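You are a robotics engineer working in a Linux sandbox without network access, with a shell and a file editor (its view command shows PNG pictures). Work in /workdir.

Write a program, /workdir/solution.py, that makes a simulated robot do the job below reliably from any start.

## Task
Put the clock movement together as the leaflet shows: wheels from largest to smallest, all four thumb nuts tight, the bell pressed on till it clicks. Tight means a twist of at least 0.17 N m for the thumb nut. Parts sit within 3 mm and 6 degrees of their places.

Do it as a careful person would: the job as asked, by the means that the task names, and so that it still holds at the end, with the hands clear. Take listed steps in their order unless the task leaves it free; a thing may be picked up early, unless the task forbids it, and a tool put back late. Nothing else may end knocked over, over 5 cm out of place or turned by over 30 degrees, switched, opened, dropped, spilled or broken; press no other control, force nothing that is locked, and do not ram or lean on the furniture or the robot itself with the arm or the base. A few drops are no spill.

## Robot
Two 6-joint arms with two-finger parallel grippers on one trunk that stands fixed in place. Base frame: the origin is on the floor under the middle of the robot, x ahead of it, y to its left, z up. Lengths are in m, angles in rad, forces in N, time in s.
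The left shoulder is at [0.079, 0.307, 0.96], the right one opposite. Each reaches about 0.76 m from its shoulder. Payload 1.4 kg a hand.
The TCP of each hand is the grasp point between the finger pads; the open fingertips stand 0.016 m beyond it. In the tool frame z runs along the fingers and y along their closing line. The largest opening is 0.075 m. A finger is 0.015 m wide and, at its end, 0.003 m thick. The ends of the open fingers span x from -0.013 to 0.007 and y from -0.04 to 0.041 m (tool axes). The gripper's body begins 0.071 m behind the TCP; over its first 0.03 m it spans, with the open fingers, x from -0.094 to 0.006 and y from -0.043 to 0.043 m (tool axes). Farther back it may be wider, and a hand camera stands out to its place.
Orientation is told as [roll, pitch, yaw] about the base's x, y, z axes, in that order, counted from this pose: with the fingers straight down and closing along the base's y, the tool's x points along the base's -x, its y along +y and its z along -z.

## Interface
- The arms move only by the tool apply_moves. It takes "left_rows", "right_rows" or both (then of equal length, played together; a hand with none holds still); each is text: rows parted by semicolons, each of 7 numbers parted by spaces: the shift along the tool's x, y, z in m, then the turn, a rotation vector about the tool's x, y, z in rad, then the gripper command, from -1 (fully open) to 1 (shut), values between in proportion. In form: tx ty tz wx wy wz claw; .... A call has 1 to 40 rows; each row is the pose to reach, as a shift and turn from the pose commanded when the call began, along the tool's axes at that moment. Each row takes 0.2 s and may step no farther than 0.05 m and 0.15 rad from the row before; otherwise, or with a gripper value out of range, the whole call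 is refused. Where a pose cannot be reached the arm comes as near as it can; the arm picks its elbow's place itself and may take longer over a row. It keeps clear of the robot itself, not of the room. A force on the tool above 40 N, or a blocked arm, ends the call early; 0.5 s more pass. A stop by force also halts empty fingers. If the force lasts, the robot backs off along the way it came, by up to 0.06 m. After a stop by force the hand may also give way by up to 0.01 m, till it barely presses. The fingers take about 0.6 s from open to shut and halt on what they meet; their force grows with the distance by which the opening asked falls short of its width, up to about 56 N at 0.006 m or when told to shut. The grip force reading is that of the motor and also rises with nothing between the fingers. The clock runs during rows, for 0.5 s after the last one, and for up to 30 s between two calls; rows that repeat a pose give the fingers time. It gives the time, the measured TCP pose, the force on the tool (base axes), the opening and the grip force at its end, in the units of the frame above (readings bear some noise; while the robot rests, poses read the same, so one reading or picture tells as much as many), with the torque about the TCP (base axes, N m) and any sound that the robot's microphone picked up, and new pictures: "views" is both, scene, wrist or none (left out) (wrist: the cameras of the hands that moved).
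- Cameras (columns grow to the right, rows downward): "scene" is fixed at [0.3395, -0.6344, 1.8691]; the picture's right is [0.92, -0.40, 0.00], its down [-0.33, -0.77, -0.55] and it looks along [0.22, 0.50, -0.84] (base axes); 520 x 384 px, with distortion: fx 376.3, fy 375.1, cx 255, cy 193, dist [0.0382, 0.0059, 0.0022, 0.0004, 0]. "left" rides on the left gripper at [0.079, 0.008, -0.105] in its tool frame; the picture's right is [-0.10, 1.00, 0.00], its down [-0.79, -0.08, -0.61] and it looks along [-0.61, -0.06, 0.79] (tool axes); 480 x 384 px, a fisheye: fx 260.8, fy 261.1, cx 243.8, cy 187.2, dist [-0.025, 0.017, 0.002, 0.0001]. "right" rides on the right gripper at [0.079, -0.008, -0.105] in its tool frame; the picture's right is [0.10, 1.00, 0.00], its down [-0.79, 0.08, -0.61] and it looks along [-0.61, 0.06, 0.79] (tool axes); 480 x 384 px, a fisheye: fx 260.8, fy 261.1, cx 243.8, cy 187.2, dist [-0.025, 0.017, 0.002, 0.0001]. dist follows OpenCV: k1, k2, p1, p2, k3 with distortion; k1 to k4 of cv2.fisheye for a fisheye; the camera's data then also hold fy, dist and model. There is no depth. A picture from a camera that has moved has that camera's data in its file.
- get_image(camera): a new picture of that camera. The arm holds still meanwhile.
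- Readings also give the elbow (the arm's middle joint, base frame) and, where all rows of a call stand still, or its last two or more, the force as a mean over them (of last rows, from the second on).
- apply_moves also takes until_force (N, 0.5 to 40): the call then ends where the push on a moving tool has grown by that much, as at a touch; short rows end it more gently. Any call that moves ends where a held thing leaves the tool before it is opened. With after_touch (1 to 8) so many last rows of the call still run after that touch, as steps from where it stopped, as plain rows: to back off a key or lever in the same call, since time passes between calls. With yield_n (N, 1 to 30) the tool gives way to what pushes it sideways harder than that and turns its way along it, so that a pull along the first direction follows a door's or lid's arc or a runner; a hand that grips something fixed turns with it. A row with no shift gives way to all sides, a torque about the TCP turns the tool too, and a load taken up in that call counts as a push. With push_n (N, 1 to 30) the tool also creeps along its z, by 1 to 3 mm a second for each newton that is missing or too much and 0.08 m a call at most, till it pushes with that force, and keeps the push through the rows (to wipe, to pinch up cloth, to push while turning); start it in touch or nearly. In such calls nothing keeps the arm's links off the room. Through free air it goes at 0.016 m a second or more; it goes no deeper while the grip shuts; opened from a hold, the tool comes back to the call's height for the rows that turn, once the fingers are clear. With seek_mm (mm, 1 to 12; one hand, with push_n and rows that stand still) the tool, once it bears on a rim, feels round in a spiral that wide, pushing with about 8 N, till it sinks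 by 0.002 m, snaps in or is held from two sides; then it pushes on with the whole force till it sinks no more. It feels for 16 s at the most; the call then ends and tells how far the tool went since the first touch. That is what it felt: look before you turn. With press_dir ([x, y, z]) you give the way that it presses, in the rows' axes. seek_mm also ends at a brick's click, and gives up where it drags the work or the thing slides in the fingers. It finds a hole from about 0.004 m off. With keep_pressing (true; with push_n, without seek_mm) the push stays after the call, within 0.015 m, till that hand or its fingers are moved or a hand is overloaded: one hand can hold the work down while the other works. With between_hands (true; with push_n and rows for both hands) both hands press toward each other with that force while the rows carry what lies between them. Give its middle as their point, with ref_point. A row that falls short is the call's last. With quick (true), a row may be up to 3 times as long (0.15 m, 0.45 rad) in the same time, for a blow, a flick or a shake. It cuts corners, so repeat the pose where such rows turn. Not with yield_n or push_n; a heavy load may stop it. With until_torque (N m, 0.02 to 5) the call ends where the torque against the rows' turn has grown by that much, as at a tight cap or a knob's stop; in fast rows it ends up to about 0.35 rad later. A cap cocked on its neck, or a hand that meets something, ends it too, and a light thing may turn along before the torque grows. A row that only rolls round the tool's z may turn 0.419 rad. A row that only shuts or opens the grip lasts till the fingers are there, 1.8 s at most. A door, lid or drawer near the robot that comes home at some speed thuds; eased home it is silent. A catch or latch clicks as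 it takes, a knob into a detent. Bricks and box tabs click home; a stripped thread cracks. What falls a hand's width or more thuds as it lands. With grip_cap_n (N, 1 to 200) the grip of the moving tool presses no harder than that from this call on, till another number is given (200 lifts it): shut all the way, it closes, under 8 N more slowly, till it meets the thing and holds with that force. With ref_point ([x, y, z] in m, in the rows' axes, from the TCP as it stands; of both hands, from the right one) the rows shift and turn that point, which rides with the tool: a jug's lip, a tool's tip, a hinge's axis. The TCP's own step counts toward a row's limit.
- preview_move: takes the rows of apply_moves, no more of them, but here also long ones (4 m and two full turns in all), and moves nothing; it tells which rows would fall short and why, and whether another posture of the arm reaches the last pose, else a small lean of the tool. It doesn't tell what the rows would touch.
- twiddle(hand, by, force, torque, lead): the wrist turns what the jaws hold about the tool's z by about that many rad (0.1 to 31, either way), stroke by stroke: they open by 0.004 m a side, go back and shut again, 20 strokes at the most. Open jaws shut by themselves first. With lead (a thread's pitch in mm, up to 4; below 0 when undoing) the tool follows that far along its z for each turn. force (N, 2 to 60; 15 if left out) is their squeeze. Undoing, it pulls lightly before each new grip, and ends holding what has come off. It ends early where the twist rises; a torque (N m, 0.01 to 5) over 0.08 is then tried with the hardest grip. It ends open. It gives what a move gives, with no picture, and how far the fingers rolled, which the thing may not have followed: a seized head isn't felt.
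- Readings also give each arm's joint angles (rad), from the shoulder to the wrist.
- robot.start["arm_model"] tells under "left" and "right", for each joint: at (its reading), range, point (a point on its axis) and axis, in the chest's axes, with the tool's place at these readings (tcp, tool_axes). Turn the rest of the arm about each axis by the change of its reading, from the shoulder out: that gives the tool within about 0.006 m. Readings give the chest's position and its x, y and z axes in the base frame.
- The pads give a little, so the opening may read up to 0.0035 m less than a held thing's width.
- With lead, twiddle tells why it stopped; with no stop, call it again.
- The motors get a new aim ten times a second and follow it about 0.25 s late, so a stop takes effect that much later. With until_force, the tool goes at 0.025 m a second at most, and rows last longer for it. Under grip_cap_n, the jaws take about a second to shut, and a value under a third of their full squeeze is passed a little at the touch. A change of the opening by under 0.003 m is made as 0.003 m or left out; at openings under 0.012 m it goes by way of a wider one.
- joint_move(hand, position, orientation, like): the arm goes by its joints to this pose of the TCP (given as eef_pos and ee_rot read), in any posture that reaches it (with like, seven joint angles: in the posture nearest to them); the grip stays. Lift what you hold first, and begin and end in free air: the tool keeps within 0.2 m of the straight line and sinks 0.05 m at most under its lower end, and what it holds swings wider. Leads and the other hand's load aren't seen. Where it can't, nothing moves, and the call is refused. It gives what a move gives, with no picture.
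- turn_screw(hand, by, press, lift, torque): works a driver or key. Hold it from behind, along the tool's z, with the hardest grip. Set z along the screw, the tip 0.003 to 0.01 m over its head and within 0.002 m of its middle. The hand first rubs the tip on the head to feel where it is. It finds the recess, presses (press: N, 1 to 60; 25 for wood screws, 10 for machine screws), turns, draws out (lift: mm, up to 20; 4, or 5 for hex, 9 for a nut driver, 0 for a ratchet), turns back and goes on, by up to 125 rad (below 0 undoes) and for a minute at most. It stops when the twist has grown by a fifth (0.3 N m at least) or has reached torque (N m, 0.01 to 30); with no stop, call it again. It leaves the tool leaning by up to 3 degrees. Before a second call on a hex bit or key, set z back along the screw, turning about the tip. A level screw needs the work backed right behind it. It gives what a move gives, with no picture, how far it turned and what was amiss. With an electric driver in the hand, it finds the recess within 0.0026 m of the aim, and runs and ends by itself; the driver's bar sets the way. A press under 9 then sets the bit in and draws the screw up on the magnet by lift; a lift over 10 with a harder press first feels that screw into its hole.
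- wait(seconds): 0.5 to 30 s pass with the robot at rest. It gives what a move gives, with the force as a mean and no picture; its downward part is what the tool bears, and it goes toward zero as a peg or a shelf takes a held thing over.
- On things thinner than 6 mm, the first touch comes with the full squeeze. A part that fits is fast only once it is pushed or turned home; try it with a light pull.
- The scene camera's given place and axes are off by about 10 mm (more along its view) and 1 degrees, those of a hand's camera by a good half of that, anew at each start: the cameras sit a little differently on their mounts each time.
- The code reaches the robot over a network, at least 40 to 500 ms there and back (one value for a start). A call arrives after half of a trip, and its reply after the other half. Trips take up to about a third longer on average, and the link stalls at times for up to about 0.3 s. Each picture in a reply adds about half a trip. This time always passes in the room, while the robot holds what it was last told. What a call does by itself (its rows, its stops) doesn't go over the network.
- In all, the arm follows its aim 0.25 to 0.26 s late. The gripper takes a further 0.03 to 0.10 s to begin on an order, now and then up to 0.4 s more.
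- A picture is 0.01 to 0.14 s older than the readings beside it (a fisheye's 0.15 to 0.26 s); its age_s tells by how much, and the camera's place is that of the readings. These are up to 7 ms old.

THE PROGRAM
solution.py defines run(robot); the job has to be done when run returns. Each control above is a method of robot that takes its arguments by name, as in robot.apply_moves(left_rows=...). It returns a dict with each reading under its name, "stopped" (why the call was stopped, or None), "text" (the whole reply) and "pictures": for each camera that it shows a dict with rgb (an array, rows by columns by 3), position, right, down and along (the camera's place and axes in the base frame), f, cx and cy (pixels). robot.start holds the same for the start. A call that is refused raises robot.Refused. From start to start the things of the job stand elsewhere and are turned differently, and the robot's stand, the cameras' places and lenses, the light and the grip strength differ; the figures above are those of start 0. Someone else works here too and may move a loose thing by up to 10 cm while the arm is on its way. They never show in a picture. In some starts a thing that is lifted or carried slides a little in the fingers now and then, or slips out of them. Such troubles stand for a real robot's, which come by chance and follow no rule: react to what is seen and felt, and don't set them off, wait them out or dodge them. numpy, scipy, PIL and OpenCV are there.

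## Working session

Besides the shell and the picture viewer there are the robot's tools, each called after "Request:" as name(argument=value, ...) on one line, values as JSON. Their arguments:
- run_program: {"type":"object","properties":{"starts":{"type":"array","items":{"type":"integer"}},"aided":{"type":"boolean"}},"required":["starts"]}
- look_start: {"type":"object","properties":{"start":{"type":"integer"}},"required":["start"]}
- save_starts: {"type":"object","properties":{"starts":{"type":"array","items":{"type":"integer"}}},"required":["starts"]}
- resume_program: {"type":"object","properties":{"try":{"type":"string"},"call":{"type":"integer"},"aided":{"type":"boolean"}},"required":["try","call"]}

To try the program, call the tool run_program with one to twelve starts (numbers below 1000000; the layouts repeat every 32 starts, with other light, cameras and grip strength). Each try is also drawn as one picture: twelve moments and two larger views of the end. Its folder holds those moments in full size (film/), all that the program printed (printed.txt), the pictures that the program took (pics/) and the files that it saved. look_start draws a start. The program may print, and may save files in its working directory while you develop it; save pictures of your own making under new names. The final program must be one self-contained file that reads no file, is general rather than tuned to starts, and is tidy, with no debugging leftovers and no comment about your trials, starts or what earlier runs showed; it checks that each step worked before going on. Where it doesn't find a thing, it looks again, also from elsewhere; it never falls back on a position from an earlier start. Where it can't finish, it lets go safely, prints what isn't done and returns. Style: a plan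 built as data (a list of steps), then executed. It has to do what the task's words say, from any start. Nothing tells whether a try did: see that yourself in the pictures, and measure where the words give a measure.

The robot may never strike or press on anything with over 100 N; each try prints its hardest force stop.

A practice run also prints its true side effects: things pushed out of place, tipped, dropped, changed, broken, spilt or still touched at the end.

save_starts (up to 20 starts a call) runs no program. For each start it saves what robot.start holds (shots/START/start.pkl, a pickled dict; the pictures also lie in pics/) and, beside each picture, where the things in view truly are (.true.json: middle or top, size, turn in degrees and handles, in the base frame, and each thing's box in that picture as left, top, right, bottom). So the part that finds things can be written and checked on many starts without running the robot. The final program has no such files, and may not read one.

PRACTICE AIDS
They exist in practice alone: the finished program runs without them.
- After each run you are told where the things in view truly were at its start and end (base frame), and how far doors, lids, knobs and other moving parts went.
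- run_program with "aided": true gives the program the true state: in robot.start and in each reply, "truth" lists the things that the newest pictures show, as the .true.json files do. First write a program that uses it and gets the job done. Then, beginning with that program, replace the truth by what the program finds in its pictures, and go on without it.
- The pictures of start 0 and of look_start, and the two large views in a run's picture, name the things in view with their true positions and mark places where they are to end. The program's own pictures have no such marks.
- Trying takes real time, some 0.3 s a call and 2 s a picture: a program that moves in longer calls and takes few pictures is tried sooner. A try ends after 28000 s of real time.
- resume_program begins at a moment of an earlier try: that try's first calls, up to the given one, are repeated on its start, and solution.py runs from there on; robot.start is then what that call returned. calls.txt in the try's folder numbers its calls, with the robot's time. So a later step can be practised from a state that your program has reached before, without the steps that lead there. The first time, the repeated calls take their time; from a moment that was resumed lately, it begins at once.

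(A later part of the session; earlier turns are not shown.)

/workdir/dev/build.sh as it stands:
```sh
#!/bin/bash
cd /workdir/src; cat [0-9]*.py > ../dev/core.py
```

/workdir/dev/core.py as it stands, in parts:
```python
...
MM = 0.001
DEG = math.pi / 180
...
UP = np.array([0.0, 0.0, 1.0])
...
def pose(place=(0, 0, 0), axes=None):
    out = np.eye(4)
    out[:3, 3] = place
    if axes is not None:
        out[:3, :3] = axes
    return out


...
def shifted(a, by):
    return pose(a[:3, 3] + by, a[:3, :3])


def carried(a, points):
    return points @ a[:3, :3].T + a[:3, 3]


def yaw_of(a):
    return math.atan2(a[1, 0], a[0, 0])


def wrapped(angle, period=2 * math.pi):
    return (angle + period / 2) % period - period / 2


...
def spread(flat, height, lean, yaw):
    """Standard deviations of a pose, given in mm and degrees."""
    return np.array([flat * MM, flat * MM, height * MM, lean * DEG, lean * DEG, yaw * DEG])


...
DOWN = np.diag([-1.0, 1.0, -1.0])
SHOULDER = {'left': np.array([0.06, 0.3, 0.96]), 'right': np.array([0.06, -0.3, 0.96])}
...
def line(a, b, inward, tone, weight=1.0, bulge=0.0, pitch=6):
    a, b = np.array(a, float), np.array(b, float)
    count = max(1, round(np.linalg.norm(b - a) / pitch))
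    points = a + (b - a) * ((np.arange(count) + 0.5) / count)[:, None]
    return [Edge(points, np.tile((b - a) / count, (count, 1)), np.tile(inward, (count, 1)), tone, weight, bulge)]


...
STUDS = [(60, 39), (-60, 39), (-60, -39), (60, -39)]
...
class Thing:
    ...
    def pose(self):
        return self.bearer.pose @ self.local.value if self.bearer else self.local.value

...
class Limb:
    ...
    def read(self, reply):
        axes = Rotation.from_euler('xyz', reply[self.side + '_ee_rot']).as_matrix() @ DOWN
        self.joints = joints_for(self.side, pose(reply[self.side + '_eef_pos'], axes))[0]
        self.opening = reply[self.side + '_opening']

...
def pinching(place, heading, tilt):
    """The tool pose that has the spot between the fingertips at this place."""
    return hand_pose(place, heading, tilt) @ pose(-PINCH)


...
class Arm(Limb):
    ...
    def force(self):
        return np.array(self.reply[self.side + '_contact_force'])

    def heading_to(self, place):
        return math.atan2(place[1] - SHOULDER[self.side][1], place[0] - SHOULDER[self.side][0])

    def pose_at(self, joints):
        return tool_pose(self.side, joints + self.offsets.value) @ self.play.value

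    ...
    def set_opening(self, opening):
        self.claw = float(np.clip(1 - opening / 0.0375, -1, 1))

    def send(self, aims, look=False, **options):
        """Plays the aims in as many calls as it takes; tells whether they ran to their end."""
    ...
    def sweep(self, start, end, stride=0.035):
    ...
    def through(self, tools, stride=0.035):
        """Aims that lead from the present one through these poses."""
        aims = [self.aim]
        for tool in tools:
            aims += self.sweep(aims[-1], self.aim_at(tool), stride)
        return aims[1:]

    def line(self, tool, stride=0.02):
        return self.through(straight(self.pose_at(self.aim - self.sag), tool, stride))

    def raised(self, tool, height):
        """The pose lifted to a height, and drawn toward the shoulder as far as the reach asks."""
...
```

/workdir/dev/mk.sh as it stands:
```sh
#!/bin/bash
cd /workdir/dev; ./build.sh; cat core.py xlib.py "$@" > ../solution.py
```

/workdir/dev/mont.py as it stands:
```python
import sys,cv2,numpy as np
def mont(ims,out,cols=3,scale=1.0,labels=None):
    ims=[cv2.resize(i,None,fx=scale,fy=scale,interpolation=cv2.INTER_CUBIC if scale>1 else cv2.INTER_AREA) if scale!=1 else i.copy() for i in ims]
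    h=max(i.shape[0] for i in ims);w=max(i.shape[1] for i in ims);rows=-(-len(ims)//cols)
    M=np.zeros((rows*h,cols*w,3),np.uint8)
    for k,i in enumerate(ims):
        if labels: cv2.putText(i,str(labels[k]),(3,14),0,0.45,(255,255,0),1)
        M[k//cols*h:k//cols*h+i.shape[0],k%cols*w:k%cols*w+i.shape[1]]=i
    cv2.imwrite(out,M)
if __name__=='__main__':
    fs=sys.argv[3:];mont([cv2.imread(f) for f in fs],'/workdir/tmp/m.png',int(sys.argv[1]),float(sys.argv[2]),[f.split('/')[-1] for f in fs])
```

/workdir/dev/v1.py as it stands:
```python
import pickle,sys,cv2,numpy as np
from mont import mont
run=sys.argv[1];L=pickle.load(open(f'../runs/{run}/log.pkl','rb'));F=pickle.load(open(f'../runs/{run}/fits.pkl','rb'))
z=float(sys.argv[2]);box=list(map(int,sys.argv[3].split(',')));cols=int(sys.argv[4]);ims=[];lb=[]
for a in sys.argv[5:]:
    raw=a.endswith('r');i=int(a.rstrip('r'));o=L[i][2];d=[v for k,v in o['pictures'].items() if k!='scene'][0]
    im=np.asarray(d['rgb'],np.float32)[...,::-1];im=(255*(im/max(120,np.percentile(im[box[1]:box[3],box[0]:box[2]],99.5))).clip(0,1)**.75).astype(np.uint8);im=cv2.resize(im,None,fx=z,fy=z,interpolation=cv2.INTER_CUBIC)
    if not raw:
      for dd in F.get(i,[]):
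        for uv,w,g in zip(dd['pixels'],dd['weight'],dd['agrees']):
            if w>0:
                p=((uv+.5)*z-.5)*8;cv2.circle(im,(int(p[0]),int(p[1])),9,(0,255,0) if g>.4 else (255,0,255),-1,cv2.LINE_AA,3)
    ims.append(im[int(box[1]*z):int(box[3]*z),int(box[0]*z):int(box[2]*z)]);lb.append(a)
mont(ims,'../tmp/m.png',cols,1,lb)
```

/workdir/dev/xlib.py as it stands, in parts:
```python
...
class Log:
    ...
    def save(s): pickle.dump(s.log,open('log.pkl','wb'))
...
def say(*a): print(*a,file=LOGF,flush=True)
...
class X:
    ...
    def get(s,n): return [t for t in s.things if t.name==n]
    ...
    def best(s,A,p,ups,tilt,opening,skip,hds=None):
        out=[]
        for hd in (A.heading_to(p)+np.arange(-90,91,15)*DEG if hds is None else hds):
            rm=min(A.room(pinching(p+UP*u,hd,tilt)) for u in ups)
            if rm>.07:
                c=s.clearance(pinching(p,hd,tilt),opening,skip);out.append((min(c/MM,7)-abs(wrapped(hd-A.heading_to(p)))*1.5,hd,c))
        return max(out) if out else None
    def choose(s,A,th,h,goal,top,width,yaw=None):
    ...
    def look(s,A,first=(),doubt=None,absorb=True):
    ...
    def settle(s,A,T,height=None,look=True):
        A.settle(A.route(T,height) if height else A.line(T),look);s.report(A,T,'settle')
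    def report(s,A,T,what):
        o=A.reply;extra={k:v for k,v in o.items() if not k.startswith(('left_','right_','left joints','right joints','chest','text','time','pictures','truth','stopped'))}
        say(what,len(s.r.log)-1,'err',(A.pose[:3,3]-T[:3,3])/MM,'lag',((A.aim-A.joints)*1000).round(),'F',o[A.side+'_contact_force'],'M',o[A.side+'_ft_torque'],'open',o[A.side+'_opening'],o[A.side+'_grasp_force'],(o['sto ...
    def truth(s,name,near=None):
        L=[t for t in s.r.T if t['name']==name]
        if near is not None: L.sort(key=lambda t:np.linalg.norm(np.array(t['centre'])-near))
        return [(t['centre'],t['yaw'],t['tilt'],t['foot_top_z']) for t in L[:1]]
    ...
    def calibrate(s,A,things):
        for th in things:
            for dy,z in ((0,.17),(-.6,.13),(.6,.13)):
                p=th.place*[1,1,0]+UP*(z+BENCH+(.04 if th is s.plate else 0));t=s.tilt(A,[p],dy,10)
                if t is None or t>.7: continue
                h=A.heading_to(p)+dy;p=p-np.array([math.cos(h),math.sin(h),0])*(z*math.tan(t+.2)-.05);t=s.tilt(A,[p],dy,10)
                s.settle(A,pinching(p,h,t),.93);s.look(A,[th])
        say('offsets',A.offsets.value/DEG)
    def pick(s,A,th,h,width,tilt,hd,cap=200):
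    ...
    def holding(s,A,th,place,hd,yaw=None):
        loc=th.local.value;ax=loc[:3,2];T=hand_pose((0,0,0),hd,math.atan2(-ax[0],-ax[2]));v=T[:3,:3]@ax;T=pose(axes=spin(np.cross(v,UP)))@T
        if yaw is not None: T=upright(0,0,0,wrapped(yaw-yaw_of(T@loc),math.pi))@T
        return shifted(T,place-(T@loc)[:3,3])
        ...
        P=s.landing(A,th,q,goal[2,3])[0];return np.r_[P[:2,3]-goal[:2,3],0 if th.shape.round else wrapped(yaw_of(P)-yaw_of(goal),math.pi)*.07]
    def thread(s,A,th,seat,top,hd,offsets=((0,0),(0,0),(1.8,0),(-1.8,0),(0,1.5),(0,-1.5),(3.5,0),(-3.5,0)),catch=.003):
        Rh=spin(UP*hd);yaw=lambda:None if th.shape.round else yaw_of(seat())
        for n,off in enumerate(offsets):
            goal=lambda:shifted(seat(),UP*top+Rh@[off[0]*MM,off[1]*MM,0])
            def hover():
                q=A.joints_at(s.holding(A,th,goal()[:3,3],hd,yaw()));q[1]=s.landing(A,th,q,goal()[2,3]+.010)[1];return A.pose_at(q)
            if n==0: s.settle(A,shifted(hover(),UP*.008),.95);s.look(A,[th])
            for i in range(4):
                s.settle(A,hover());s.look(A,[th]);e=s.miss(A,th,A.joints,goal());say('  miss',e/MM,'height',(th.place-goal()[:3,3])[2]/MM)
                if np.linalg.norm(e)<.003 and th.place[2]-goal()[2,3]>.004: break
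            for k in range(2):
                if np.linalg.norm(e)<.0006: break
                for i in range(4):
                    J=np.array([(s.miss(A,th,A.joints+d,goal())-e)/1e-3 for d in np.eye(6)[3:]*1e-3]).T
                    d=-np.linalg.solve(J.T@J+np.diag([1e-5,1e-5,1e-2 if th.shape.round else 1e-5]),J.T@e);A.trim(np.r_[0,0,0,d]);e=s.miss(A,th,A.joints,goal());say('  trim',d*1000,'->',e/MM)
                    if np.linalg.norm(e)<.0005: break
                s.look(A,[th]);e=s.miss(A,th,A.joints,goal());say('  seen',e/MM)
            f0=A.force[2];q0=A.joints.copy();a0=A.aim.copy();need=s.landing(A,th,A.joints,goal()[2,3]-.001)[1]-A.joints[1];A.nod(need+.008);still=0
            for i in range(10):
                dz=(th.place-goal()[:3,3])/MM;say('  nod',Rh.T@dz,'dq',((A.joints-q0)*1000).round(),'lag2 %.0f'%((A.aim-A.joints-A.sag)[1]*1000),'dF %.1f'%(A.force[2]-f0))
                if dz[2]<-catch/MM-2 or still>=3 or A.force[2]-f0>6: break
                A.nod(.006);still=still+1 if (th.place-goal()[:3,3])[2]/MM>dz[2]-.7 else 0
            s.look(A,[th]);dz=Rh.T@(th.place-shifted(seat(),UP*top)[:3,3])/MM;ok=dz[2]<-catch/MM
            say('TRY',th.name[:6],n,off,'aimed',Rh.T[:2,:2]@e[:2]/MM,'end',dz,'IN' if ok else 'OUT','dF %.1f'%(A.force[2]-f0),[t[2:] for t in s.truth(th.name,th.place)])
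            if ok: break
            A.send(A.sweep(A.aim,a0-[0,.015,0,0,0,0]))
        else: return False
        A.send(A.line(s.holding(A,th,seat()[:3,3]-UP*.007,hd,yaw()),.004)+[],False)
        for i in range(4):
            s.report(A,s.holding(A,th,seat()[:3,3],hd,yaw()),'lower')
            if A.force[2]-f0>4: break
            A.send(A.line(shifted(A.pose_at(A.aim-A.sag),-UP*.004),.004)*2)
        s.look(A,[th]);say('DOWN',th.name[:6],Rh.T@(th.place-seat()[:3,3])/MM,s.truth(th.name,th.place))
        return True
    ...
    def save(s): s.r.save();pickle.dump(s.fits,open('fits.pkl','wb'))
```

```bash
cd /workdir; python - <<'E'
s=open('dev/xlib.py').read()
s=s.replace("catch=.003):","catch=.003,lower=True):")
s=s.replace("            if ok: break\n","            if not lower: return True\n            if ok: break\n")
s=s.replace("""            f0=A.force[2];q0""","""            s.f0=f0=A.force[2];q0""")
open('dev/xlib.py','w').write(s)
E
cat > dev/x5.py <<'E'
def run(robot):
    x=X(robot);A=x.R
    try:
        F=x.get('clock front plate')[0]
        x.calibrate(A,[x.plate])
        N=min(x.get('thumb nut'),key=lambda t:np.linalg.norm(t.place-SHOULDER['right']))
        at=min(STUDS,key=lambda a:np.linalg.norm(carried(x.plate.pose,np.array([*a,76])*MM)-SHOULDER['right']))
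        seat=lambda:x.plate.pose@pose(np.array([*at,76])*MM);tilt=10*DEG;h=.009;W=.0252
        b=x.best(A,N.place+UP*h,(0,.04),tilt,W+.02,[N]);say(b)
        x.pick(A,N,h,W,tilt,b[1]);h0=A.heading_to(seat()[:3,3]);R=70*DEG
        x.thread(A,N,seat,.011,h0+R,lower=False)
        x.report(A,A.pose,'touch');say(x.truth('thumb nut',N.place))
        def rep(w):
            x.report(A,A.pose,w);say('   est',(N.place-seat()[:3,3])/MM,'truth',x.truth('thumb nut',N.place),x.truth('clock back plate'),[l for l in A.reply['text'].split('\n') if 'sound' in l or 'hear' in l])
        z=(N.place-seat()[:3,3])[2]-.003;keep=N.local.value.copy()
        def arc(a,b,z0,z1):
            n=int(abs(b-a)/.11)+1;out=[]
            for k in range(1,n+1):
                N.local.value=keep;out.append(x.holding(A,N,seat()[:3,3]+UP*(z0+(z1-z0)*k/n),h0+a+(b-a)*k/n))
            return A.through(out)
        for i in range(8):
            A.send(arc(R,0,z,z-.0003),True,until_torque=.25);rep('half')
            A.send(arc(0,-R,z-.0003,z-.0006),True,until_torque=.25);rep('turn');z-=.0006
            A.set_opening(W+.008);A.send([A.aim]*3,True);rep('open')
            A.send(arc(-R,R,z+.003,z+.003));A.settle([A.aim],False);A.claw=1;A.send([A.aim]*4,True);rep('shut')
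        A.set_opening(W+.008);A.send([A.aim]*3);A.send(A.line(shifted(A.pose,UP*.04),.008),True);rep('up')
    finally: x.save()
E
dev/mk.sh x5.py
```

```text
(no output)
```

Request:
resume_program(try="012_start24", call=228, aided=true)

```text
start 24: the program ran to its end; ended at 795 s after 81 calls; force stops 0; side effects: none; picture: runs/013_start24/film.png
truly, at the start (base frame, m): clock back plate middle [0.446, -0.015, 0.803], turned 134.0 degrees; spring barrel middle [0.394, 0.279, 0.788], turned -92.0 degrees; large wheel middle [0.396, 0.356, 0.788], turned -92.0 degrees; middle wheel middle [0.392, 0.206, 0.788], turned -92.0 degrees; small wheel middle [0.39, 0.143, 0.788], turned -92.0 degrees; blued pillar middle [0.328, 0.338, 0.789], turned -92.0 degrees; blued pillar middle [0.326, 0.282, 0.789], turned -92.0 degrees; blued pillar middle [0.324, 0.226, 0.789], turned -92.0 degrees; blued pillar middle [0.323, 0.17, 0.789], turned -92.0 degrees; clock front plate middle [0.388, -0.205, 0.786], turned -90.0 degrees; thumb nut middle [0.528, -0.449, 0.767], turned 40.0 degrees; thumb nut middle [0.516, -0.197, 0.767], turned 82.0 degrees; thumb nut middle [0.445, -0.492, 0.767], turned -10.0 degrees; thumb nut middle [0.382, -0.436, 0.767], turned 102.0 degrees; copper bell middle [0.414, -0.339, 0.774], turned 106.0 degrees; plate rest middle [0.388, -0.205, 0.765], turned -90.0 degrees
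truly, at the end (base frame, m): clock back plate middle [0.446, -0.015, 0.803], turned 135.0 degrees; spring barrel middle [0.473, -0.039, 0.811], turned -118.0 degrees; large wheel middle [0.441, -0.026, 0.811], turned -140.0 degrees; middle wheel middle [0.44, 0.004, 0.811], turned -153.0 degrees; small wheel middle [0.414, 0.008, 0.811], turned -75.0 degrees; blued pillar middle [0.376, -0.001, 0.812], turned -145.0 degrees; blued pillar middle [0.46, -0.086, 0.812], turned -132.0 degrees; blued pillar middle [0.517, -0.03, 0.812], turned -111.0 degrees; blued pillar middle [0.433, 0.055, 0.812], turned -100.0 degrees; clock front plate middle [0.446, -0.014, 0.849], turned -46.0 degrees; thumb nut middle [0.528, -0.449, 0.767], turned 40.0 degrees; thumb nut middle [0.516, -0.197, 0.767], turned 82.0 degrees; thumb nut middle [0.445, -0.492, 0.767], turned -10.0 degrees; thumb nut middle [0.375, 0.0, 0.846], turned -137.0 degrees; copper bell middle [0.414, -0.339, 0.774], turned 106.0 degrees; plate rest middle [0.388, -0.205, 0.765], turned -90.0 degrees
```

```bash
cd /workdir; cut -c1-250 runs/013_start24/log.txt | grep -v '^  look' | tail -n +6 | head -90
```

```text
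offsets [ 1.04  0.6  -0.84 -0.19  1.3   0.06]
(np.float64(6.2660037789430385), np.float64(-0.3996326311664621), np.float64(0.006266003778943039))
settle 9 err [ 0.49 -0.24 -0.06] lag [-1. -3.  5. -4. -1.  0.] F [0.2, 0.0, 0.0] M [0.01, -0.01, 0.01] open 0.045 0.1  
settle 10 err [-0.86 -0.24 -1.08] lag [ 1. -3. -1.  1. -0.  2.] F [0.6, -0.8, 0.1] M [0.02, 0.02, 0.01] open 0.045 0.0  
settle 11 err [-0.71  0.46 -0.26] lag [-2. -1. -2. -1. -4. -2.] F [-0.3, 0.7, 0.2] M [0.01, 0.01, 0.05] open 0.045 0.1  
settle 12 err [-0.88  0.36 -0.71] lag [-0. -3. -2. -0.  0.  5.] F [-0.7, -0.4, 0.0] M [-0.04, -0.02, -0.01] open 0.045 0.1  
grip 13 err [-0.16  0.7  -0.88] lag [-0. -2. -4.  2.  1.  3.] F [0.7, -0.6, -0.1] M [-0.03, 0.03, -0.02] open 0.0234 55.1  
in hand [-2.05 -0.63 10.7 ] [-0.17  0.   -0.98]
  held 0.70 0.70 foot [ 0.11 -0.21  0.61] turn -0.33384167775567647
lift 14 err [0. 0. 0.] lag [ -1. -11. -18.  12.  -2.   1.] F [-1.3, 0.5, -1.8] M [0.0, -0.04, 0.04] open 0.0234 54.8  
  held 0.71 0.72 foot [-0.01  0.   -0.09] turn -0.09673191207853145
in hand [-2.27 -0.15 10.28] [-0.17  0.   -0.99] est [ 381.34 -433.4   810.5 ] [([0.377, -0.434, 0.81], 102.0, 1, [0.803, 0.817])]
settle 15 err [-0.12 -1.16 -0.58] lag [ 1. -5.  2. -6. -1. -1.] F [-0.9, 0.0, -1.0] M [-0.04, 0.0, 0.02] open 0.0234 55.1  
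  held 0.52 0.61 foot [ 0.17 -0.29  0.01] turn 3.2901897689973163
settle 16 err [0.59 0.91 0.43] lag [ 1. -6.  4. -4. -1. -2.] F [1.6, 1.5, 0.1] M [-0.02, 0.0, -0.04] open 0.0234 55.1  
  held 0.52 0.67 foot [ 0.19 -0.33 -0.07] turn 3.708881325405313
  MOVED IN HAND
  miss [-0.44 -0.66  0.  ] height 11.13501815936524
  trim [-2.91 -0.84 -0.  ] -> [-0.28  0.55  0.  ]
  trim [ 0.65  3.1  -0.  ] -> [1.14 0.57 0.  ]
  trim [ 4.62 -2.11  0.  ] -> [0.52 0.19 0.  ]
  trim [ 1.9  -1.22  0.  ] -> [0.81 0.52 0.  ]
  held 0.65 0.66 foot [-0.06  0.06 -0.07] turn -0.15010961740828063
  seen [1.79 1.38 0.  ]
  trim [ 8.53 -1.49  0.  ] -> [0.17 1.51 0.  ]
  trim [4.44 5.01 0.  ] -> [1.16 0.78 0.  ]
  trim [ 5.24 -1.38  0.  ] -> [0.19 0.52 0.  ]
  trim [1.88 1.26 0.  ] -> [0.69 0.38 0.  ]
  held 0.71 0.71 foot [-0.1  -0.11 -0.18] turn 0.9917954437146493
  seen [ 0.93 -0.11  0.  ]
  nod [-0.66 -1.65  2.77] dq [-2. 18. -4.  4. -1. -1.] lag2 16 dF 1.1
  nod [-0.79 -1.7   2.67] dq [-2. 18. -4.  4. -1. -1.] lag2 22 dF 3.4
  nod [-0.83 -1.67  2.56] dq [-2. 20. -8.  8.  0.  1.] lag2 25 dF 2.7
  nod [-0.3  -1.45  2.46] dq [-0. 20. -8.  7. -0.  0.] lag2 31 dF 3.4
  held 0.75 0.76 foot [-0.14  0.18 -0.09] turn 0.011811379380107482
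TRY thumb  0 (0, 0) aimed [-0.46 -0.81] end [ 0.02 -1.52  2.89] OUT dF 3.4 [(2, [0.846, 0.862])]
touch 31 err [0. 0. 0.] lag [-0. 26.  2. -5. -1. -0.] F [-0.1, -1.0, 2.8] M [0.01, 0.03, 0.0] open 0.0232 55.6  
[([0.376, 0.003, 0.854], -123.0, 2, [0.846, 0.862])]
half 32 err [0. 0. 0.] lag [ 0.  1.  7. -0. -3.  9.] F [0.8, 2.1, 2.7] M [-0.04, 0.01, 0.03] open 0.0232 55.3  
   est [ 2.89  1.91 14.3 ] truth [([0.379, 0.002, 0.854], 167.0, 4, [0.846, 0.863])] [([0.446, -0.015, 0.803], 134.0, 0, [0.76, 0.847])] []
turn 33 err [0. 0. 0.] lag [ 3.  4. -5.  2.  5.  6.] F [-2.4, -2.3, -0.7] M [-0.01, 0.03, 0.06] open 0.0232 55.3  
   est [-0.09  0.22 12.05] truth [([0.376, -0.001, 0.853], 97.0, 3, [0.845, 0.86])] [([0.446, -0.015, 0.803], 134.0, 0, [0.76, 0.847])] []
open 34 err [0. 0. 0.] lag [ 4.  4. -5.  3.  5.  6.] F [-1.2, 0.3, -0.9] M [0.0, -0.02, 0.0] open 0.0333 0.0  
   est [ 0.22  0.03 12.25] truth [([0.375, 0.0, 0.849], 97.0, 0, [0.842, 0.856])] [([0.446, -0.015, 0.803], 134.0, 0, [0.76, 0.847])] []
shut 37 err [0. 0. 0.] lag [-1. -4. -2. -1. -2. -0.] F [-0.5, -0.3, -1.0] M [-0.07, -0.02, 0.01] open 0.0222 54.6  
   est [-0.47  0.38 12.74] truth [([0.375, 0.0, 0.849], 93.0, 0, [0.842, 0.856])] [([0.446, -0.015, 0.803], 135.0, 0, [0.76, 0.847])] []
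half 38 err [0. 0. 0.] lag [-0. -7. 13. -9. -1. 15.] F [-0.4, -0.3, -0.3] M [-0.19, -0.08, 0.06] open 0.0221 55.1  
   est [ 1.92  1.31 12.11] truth [([0.375, 0.0, 0.849], 23.0, 0, [0.841, 0.856])] [([0.446, -0.015, 0.803], 135.0, 0, [0.76, 0.847])] []
turn 39 err [0. 0. 0.] lag [  0.  12. -16.  17. -14.  13.] F [1.0, -0.2, 0.7] M [-0.41, 0.18, 0.11] open 0.0221 54.8  
   est [ 2.51 -1.06 12.23] truth [([0.375, 0.0, 0.848], -48.0, 0, [0.841, 0.855])] [([0.446, -0.015, 0.803], 135.0, 0, [0.76, 0.847])] []
open 40 err [0. 0. 0.] lag [  1.  10. -14.  15.  -9.  13.] F [-1.7, -1.5, -0.6] M [0.0, -0.02, 0.03] open 0.0331 0.0  
   est [ 2.23 -0.51 12.19] truth [([0.375, 0.0, 0.848], -48.0, 0, [0.841, 0.855])] [([0.446, -0.015, 0.803], 135.0, 0, [0.76, 0.847])] []
shut 43 err [0. 0. 0.] lag [-1. -3.  1. -6. -1. -1.] F [0.6, 1.5, -0.1] M [-0.12, 0.15, -0.01] open 0.0223 55.0  
   est [-0.83  0.48 13.23] truth [([0.375, 0.0, 0.848], -46.0, 0, [0.841, 0.855])] [([0.446, -0.015, 0.803], 135.0, 0, [0.76, 0.847])] []
half 44 err [0. 0. 0.] lag [  1.  -6.  18. -15.   2.  12.] F [1.2, 0.6, 1.7] M [-0.13, -0.09, 0.1] open 0.0221 55.6  
   est [ 1.86  1.11 12.69] truth [([0.375, 0.0, 0.848], -113.0, 0, [0.841, 0.855])] [([0.446, -0.015, 0.803], 135.0, 0, [0.76, 0.847])] []
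turn 45 err [0. 0. 0.] lag [  2.   7.  -3.   6. -12.  16.] F [-0.9, -2.0, 0.6] M [0.04, -0.05, 0.02] open 0.0221 55.3  
   est [ 3.11 -1.29 12.49] truth [([0.375, 0.0, 0.848], 177.0, 0, [0.841, 0.855])] [([0.446, -0.015, 0.803], 135.0, 0, [0.76, 0.847])] []
open 46 err [0. 0. 0.] lag [ 2.  6. -2.  5. -5. 17.] F [-1.1, 0.0, -0.4] M [-0.02, -0.04, 0.01] open 0.0331 0.1  
   est [ 2.3  -0.41 12.44] truth [([0.375, 0.0, 0.848], 177.0, 0, [0.841, 0.855])] [([0.446, -0.015, 0.803], 135.0, 0, [0.76, 0.847])] []
shut 49 err [0. 0. 0.] lag [-2. -1.  0. -4. -2.  1.] F [-1.3, -0.6, -0.5] M [-0.04, 0.05, -0.02] open 0.0221 54.8  
   est [-0.7   0.49 13.04] truth [([0.375, 0.0, 0.848], -178.0, 0, [0.841, 0.855])] [([0.446, -0.015, 0.803], 135.0, 0, [0.76, 0.847])] []
half 50 err [0. 0. 0.] lag [ -1.  -3.  15. -10.  -1.  13.] F [0.1, 0.8, 1.3] M [-0.09, -0.07, 0.08] open 0.0221 54.8  
   est [ 1.94  1.64 12.42] truth [([0.375, 0.0, 0.848], 112.0, 0, [0.841, 0.855])] [([0.446, -0.015, 0.803], 135.0, 0, [0.76, 0.847])] []
turn 51 err [0. 0. 0.] lag [  2.   7.  -2.   4. -11.  16.] F [-1.8, -2.6, 0.6] M [-0.07, -0.13, 0.07] open 0.0221 55.2  
   est [ 3.31 -1.4  12.29] truth [([0.375, 0.0, 0.848], 42.0, 0, [0.841, 0.855])] [([0.446, -0.015, 0.803], 135.0, 0, [0.76, 0.847])] []
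open 52 err [0. 0. 0.] lag [ 1.  9. -4.  6. -8.  6.] F [-0.3, -1.1, -0.4] M [-0.05, -0.06, 0.04] open 0.0331 0.0  
   est [ 2.77 -0.34 12.47] truth [([0.375, 0.0, 0.848], 42.0, 0, [0.841, 0.855])] [([0.446, -0.015, 0.803], 135.0, 0, [0.76, 0.847])] []
shut 55 err [0. 0. 0.] lag [-1. -2.  4. -7. -1. -1.] F [-0.5, -0.6, 1.0] M [-0.07, 0.08, 0.02] open 0.0222 54.3  
   est [-0.41  0.28 12.73] truth [([0.375, 0.0, 0.848], 45.0, 0, [0.841, 0.855])] [([0.446, -0.015, 0.803], 135.0, 0, [0.76, 0.847])] []
half 56 err [0. 0. 0.] lag [-0.  1. 12. -9.  1. 12.] F [0.4, 1.9, 2.2] M [-0.17, -0.07, 0.09] open 0.0221 55.3  
   est [ 1.84  1.17 12.12] truth [([0.375, 0.0, 0.847], -23.0, 0, [0.84, 0.854])] [([0.446, -0.015, 0.803], 135.0, 0, [0.76, 0.847])] []
turn 57 err [0. 0. 0.] lag [ -0.  11.  -7.   9. -13.  14.] F [-3.2, -4.0, 0.5] M [-0.11, -0.05, 0.06] open 0.0221 54.7  
   est [ 2.86 -1.08 11.41] truth [([0.375, 0.0, 0.847], -93.0, 0, [0.84, 0.854])] [([0.446, -0.015, 0.803], 135.0, 0, [0.76, 0.847])] []
open 58 err [0. 0. 0.] lag [ 1. 11. -6.  9. -9. 13.] F [0.0, -2.3, -0.3] M [0.03, 0.0, 0.04] open 0.0331 0.0  
   est [ 2.6  -0.62 11.58] truth [([0.375, 0.0, 0.847], -93.0, 0, [0.84, 0.854])] [([0.446, -0.015, 0.803], 135.0, 0, [0.76, 0.847])] []
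shut 61 err [0. 0. 0.] lag [-2. -2.  3. -6. -1.  1.] F [-2.1, -1.1, 0.0] M [-0.02, -0.01, 0.03] open 0.0221 55.1  
   est [-0.42  0.08 11.73] truth [([0.375, 0.0, 0.847], -88.0, 0, [0.84, 0.854])] [([0.446, -0.015, 0.803], 135.0, 0, [0.76, 0.847])] []
half 62 err [0. 0. 0.] lag [ -1.  -4.  20. -18.  -1.  13.] F [1.7, 2.3, 3.1] M [-0.16, -0.04, 0.07] open 0.0221 55.2  
   est [ 2.    0.98 11.29] truth [([0.375, 0.0, 0.847], -157.0, 0, [0.84, 0.854])] [([0.446, -0.015, 0.803], 135.0, 0, [0.76, 0.847])] []
turn 63 err [0. 0. 0.] lag [  0.  10.  -4.   6. -12.  16.] F [1.1, -0.3, 1.8] M [-0.18, -0.01, 0.09] open 0.0221 55.0  
   est [ 3.04 -1.07 11.1 ] truth [([0.375, 0.0, 0.847], 132.0, 0, [0.84, 0.854])] [([0.446, -0.015, 0.803], 135.0, 0, [0.76, 0.847])] []
open 64 err [0. 0. 0.] lag [ 1.  9. -2.  4. -8.  9.] F [-1.8, 0.3, -0.2] M [-0.01, 0.0, 0.03] open 0.0331 0.1  
   est [ 2.66 -0.55 10.97] truth [([0.375, 0.0, 0.847], 132.0, 0, [0.84, 0.854])] [([0.446, -0.015, 0.803], 135.0, 0, [0.76, 0.847])] []
shut 67 err [0. 0. 0.] lag [ -1.  -1.   6. -12.   0.   5.] F [-0.7, -0.7, 0.4] M [-0.17, 0.17, 0.01] open 0.0222 55.2  
   est [-0.44 -0.13 11.73] truth [([0.375, 0.0, 0.847], 135.0, 0, [0.84, 0.854])] [([0.446, -0.015, 0.803], 135.0, 0, [0.76, 0.847])] []
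half 68 err [0. 0. 0.] lag [  1.   3.  13. -13.   4.  11.] F [1.4, 2.6, 3.6] M [-0.18, -0.04, 0.08] open 0.0221 55.2  
   est [ 1.41  0.88 11.21] truth [([0.375, 0.0, 0.847], 67.0, 0, [0.84, 0.854])] [([0.446, -0.015, 0.803], 135.0, 0, [0.76, 0.847])] []
turn 69 err [0. 0. 0.] lag [  1.  13.  -4.   5. -10.  22.] F [-2.0, -1.5, 0.2] M [-0.23, -0.02, 0.04] open 0.0221 54.8  
   est [ 2.95 -1.33 10.99] truth [([0.375, 0.0, 0.846], -3.0, 0, [0.839, 0.853])] [([0.446, -0.015, 0.803], 135.0, 0, [0.76, 0.847])] []
```

```bash
cd /workdir/dev; grep -E '^  look (6|7|8|12|13|14|15|16|21|26|31) ' ../runs/013_start24/log.txt; python v1.py 013_start24 2 60,40,440,300 2 13 16 31 34r
```

```text
  look 6 cpb:0.49 cpf:0.51 sww:0.77 mw :0.55 sb :0.66 lww:0.50 play [-0.29  0.1  -0.  ]
  look 7 cpb:0.67 cpf:0.57 sww:0.63 mw :0.61 sb :0.65 lww:0.41 bpp:0.49 play [ 0.12 -0.56 -0.67]
  look 8 cpb:0.65 cpf:0.45 sww:0.70 sb :0.56 mw :0.63 lww:0.43 play [ 0.6  -0.64 -1.22]
  look 12 tnn:0.67 tnn:0.54 cb :0.80 tnn:0.79 play [ 0.21  0.13 -0.78]
  look 13 tnn:0.70 cb :0.80 play [ 0.26  0.13 -0.61]
  look 14 tnn:0.71 cb :0.83 play [ 0.11  0.12 -0.32]
  look 15 cpf:0.48 cpb:0.70 tnn:0.52 sww:0.69 mw :0.69 sb :0.72 lww:0.44 bpp:0.70 play [ 0.24  0.9  -0.2 ]
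  look 16 cpf:0.49 cpb:0.51 tnn:0.52 sww:0.46 mw :0.61 lww:0.34 sb :0.47 bpp:0.73 play [ 0.37  1.42 -0.27]
  look 21 cpf:0.48 cpb:0.70 tnn:0.65 sww:0.62 mw :0.68 lww:0.42 sb :0.69 bpp:0.73 play [-0.12 -0.09  0.23]
  look 26 cpf:0.50 cpb:0.69 tnn:0.71 sww:0.68 mw :0.69 lww:0.44 sb :0.70 bpp:0.67 play [ 0.28 -0.09  0.34]
  look 31 cpf:0.51 cpb:0.68 tnn:0.75 sww:0.62 mw :0.68 sb :0.71 lww:0.45 bpp:0.70 play [-0.07 -0.08  0.05]
```

View /workdir/tmp/m.png

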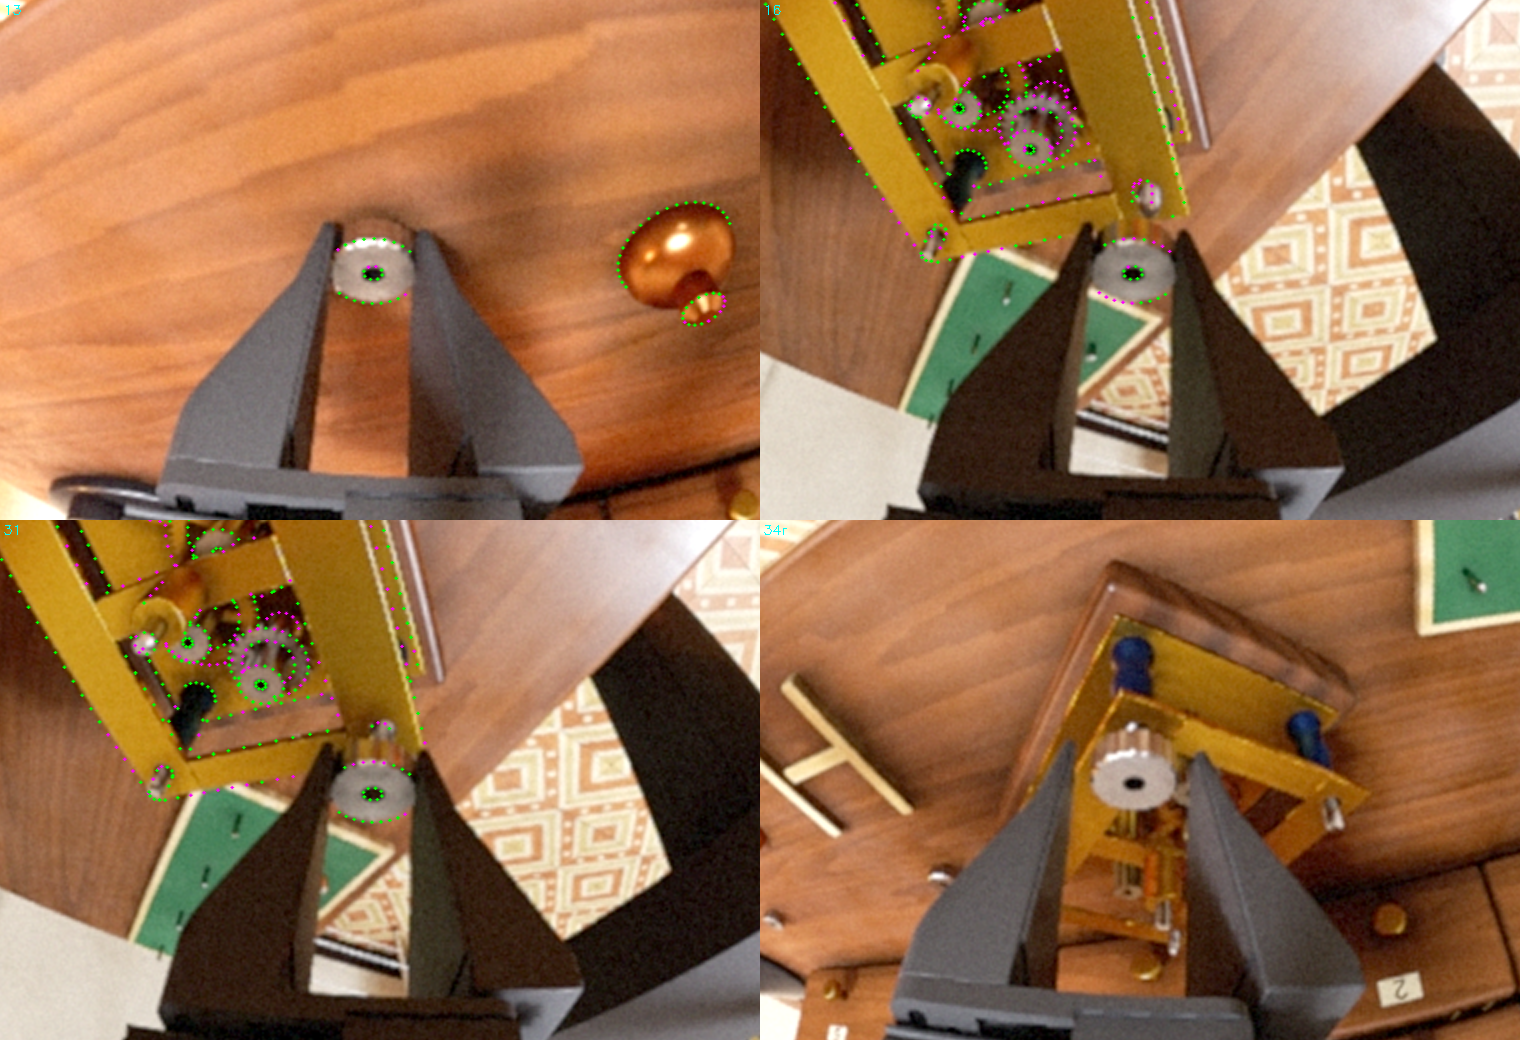

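```bash
cd /workdir; tail -n 2 runs/013_start24/calls.txt; cat > dev/x6.py <<'E'
def run(robot):
    x=X(robot,False);A=x.R
    try:
        F=x.get('clock front plate')[0];W=.0252;tilt=10*DEG
        N=[t for t in x.get('thumb nut') if t.bearer][0];A.set_opening(W+.01)
        A.send(A.line(A.raised(A.pose,.93)))
        x.calibrate(A,[x.plate])
        h0=A.heading_to(N.place);R=70*DEG
        def rep(w):
            x.report(A,A.pose,w);say('   truth',x.truth('thumb nut',N.place),x.truth('clock back plate'))
        G=lambda a,up=0:pinching(N.place+UP*(.009+up),h0+a,tilt)
        arc=lambda a,b,up=0:A.through([G(a+(b-a)*k/n,up) for n in [int(abs(b-a)/.11)+1] for k in range(1,n+1)])
        x.settle(A,G(R,.03),.93);x.look(A,[N],spread(1,2,.1,.01));x.settle(A,G(R,.0));x.look(A,[N])
        for i in range(14):
            A.settle(A.line(G(R)),False);A.claw=1;A.send([A.aim]*3)
            ok=A.send(arc(R,-R),True,until_torque=.15);rep('turn')
            if not ok:
                say(A.reply['text'])
                a=wrapped(yaw_of(A.pose@DOWN4)-h0);say('stopped at',a/DEG)
                if a>-.6 : break
            A.set_opening(W+.008);A.send([A.aim]*3);A.send(arc(-R,R,.002));N.local.value[2,3]-=.00038
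        A.set_opening(W+.008);A.send([A.aim]*3,True);rep('open');A.send(arc(a,R,.002));A.settle(A.line(G(R)),True);x.look(A,[N]);A.settle(A.line(G(R)),False);A.claw=1;A.send([A.aim]*3,True);rep('shut')
        a=R
        for i in range(22):
            A.send(arc(a,a-.04)*2,i%2==1);a-=.04;rep('step %d %.1f'%(i,yaw_of(A.pose@DOWN4)/DEG))
            if 'crack' in A.reply['text']: say(A.reply['text']);break
            if abs((A.aim-A.joints)[5])>.16: break
        A.set_opening(W+.008);A.send([A.aim]*4,True);rep('open');A.send(A.line(A.raised(A.pose,.93),.008),True);rep('up')
        Bl=x.get('copper bell')[0];seat=lambda:x.plate.pose@pose(np.array([0,0,73+23-10])*MM)
        c=x.choose(A,Bl,.023,seat()[:3,3],.024,.014);say('bell',c);x.pick(A,Bl,.023,.014,c[1],c[2])
        x.thread(A,Bl,seat,.020,c[3],lower=False)
        for i in range(25):
            A.send(A.line(shifted(A.pose_at(A.aim-A.sag),-UP*.003),.004)*2,i%2==0);x.report(A,x.holding(A,Bl,seat()[:3,3],c[3]),'press');say('   ',x.truth('copper bell'))
            if 'click' in A.reply['text'] or A.reply['stopped']: say(A.reply['text']);break
        A.send([A.aim]*2,True);say('   ',x.truth('copper bell'))
        A.send(A.sweep(A.aim,A.joints+A.sag));A.set_opening(.024);A.send([A.aim]*4);A.send(A.line(A.raised(A.pose,.95),.008),True);say('   ',x.truth('copper bell'))
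    finally: x.save()
DOWN4=pose(axes=DOWN)
E
dev/mk.sh x6.py
```

```text
308 792.5 s apply_moves
309 794.3 s apply_moves
```

Request:
resume_program(try="013_start24", call=309, aided=true)

```text
start 24: the program ran to its end; ended at 1104 s after 129 calls; force stops 0; side effects: movement bell is still touched; picture: runs/014_start24/film.png
truly, at the start (base frame, m): clock back plate middle [0.446, -0.015, 0.803], turned 134.0 degrees; spring barrel middle [0.394, 0.279, 0.788], turned -92.0 degrees; large wheel middle [0.396, 0.356, 0.788], turned -92.0 degrees; middle wheel middle [0.392, 0.206, 0.788], turned -92.0 degrees; small wheel middle [0.39, 0.143, 0.788], turned -92.0 degrees; blued pillar middle [0.328, 0.338, 0.789], turned -92.0 degrees; blued pillar middle [0.326, 0.282, 0.789], turned -92.0 degrees; blued pillar middle [0.324, 0.226, 0.789], turned -92.0 degrees; blued pillar middle [0.323, 0.17, 0.789], turned -92.0 degrees; clock front plate middle [0.388, -0.205, 0.786], turned -90.0 degrees; thumb nut middle [0.528, -0.449, 0.767], turned 40.0 degrees; thumb nut middle [0.516, -0.197, 0.767], turned 82.0 degrees; thumb nut middle [0.445, -0.492, 0.767], turned -10.0 degrees; thumb nut middle [0.382, -0.436, 0.767], turned 102.0 degrees; copper bell middle [0.414, -0.339, 0.774], turned 106.0 degrees; plate rest middle [0.388, -0.205, 0.765], turned -90.0 degrees
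truly, at the end (base frame, m): clock back plate middle [0.446, -0.015, 0.803], turned 135.0 degrees; spring barrel middle [0.473, -0.039, 0.811], turned -118.0 degrees; large wheel middle [0.441, -0.026, 0.811], turned -140.0 degrees; middle wheel middle [0.44, 0.005, 0.811], turned -153.0 degrees; small wheel middle [0.414, 0.008, 0.811], turned -75.0 degrees; blued pillar middle [0.376, -0.001, 0.812], turned -145.0 degrees; blued pillar middle [0.46, -0.086, 0.812], turned -132.0 degrees; blued pillar middle [0.517, -0.03, 0.812], turned -111.0 degrees; blued pillar middle [0.433, 0.056, 0.812], turned -100.0 degrees; clock front plate middle [0.446, -0.015, 0.849], turned -46.0 degrees; thumb nut middle [0.528, -0.449, 0.767], turned 40.0 degrees; thumb nut middle [0.516, -0.197, 0.767], turned 82.0 degrees; thumb nut middle [0.445, -0.492, 0.767], turned -10.0 degrees; thumb nut middle [0.375, 0.0, 0.843], turned 43.0 degrees; copper bell middle [0.444, -0.016, 0.938], turned 149.0 degrees; sewing drawer number eight middle [0.698, -0.08, 0.93], slid to 0.0 (shut 0.0, open 0.133)
truly, parts that move: sewing drawer number four slides from 0 (shut) to 133 (open) mm: 0 at the start, 0 to 0 on the way, 0 at the end; sewing drawer number eight slides from 0 (shut) to 133 (open) mm: 0 at the start, 0 to 0 on the way, 0 at the end
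```

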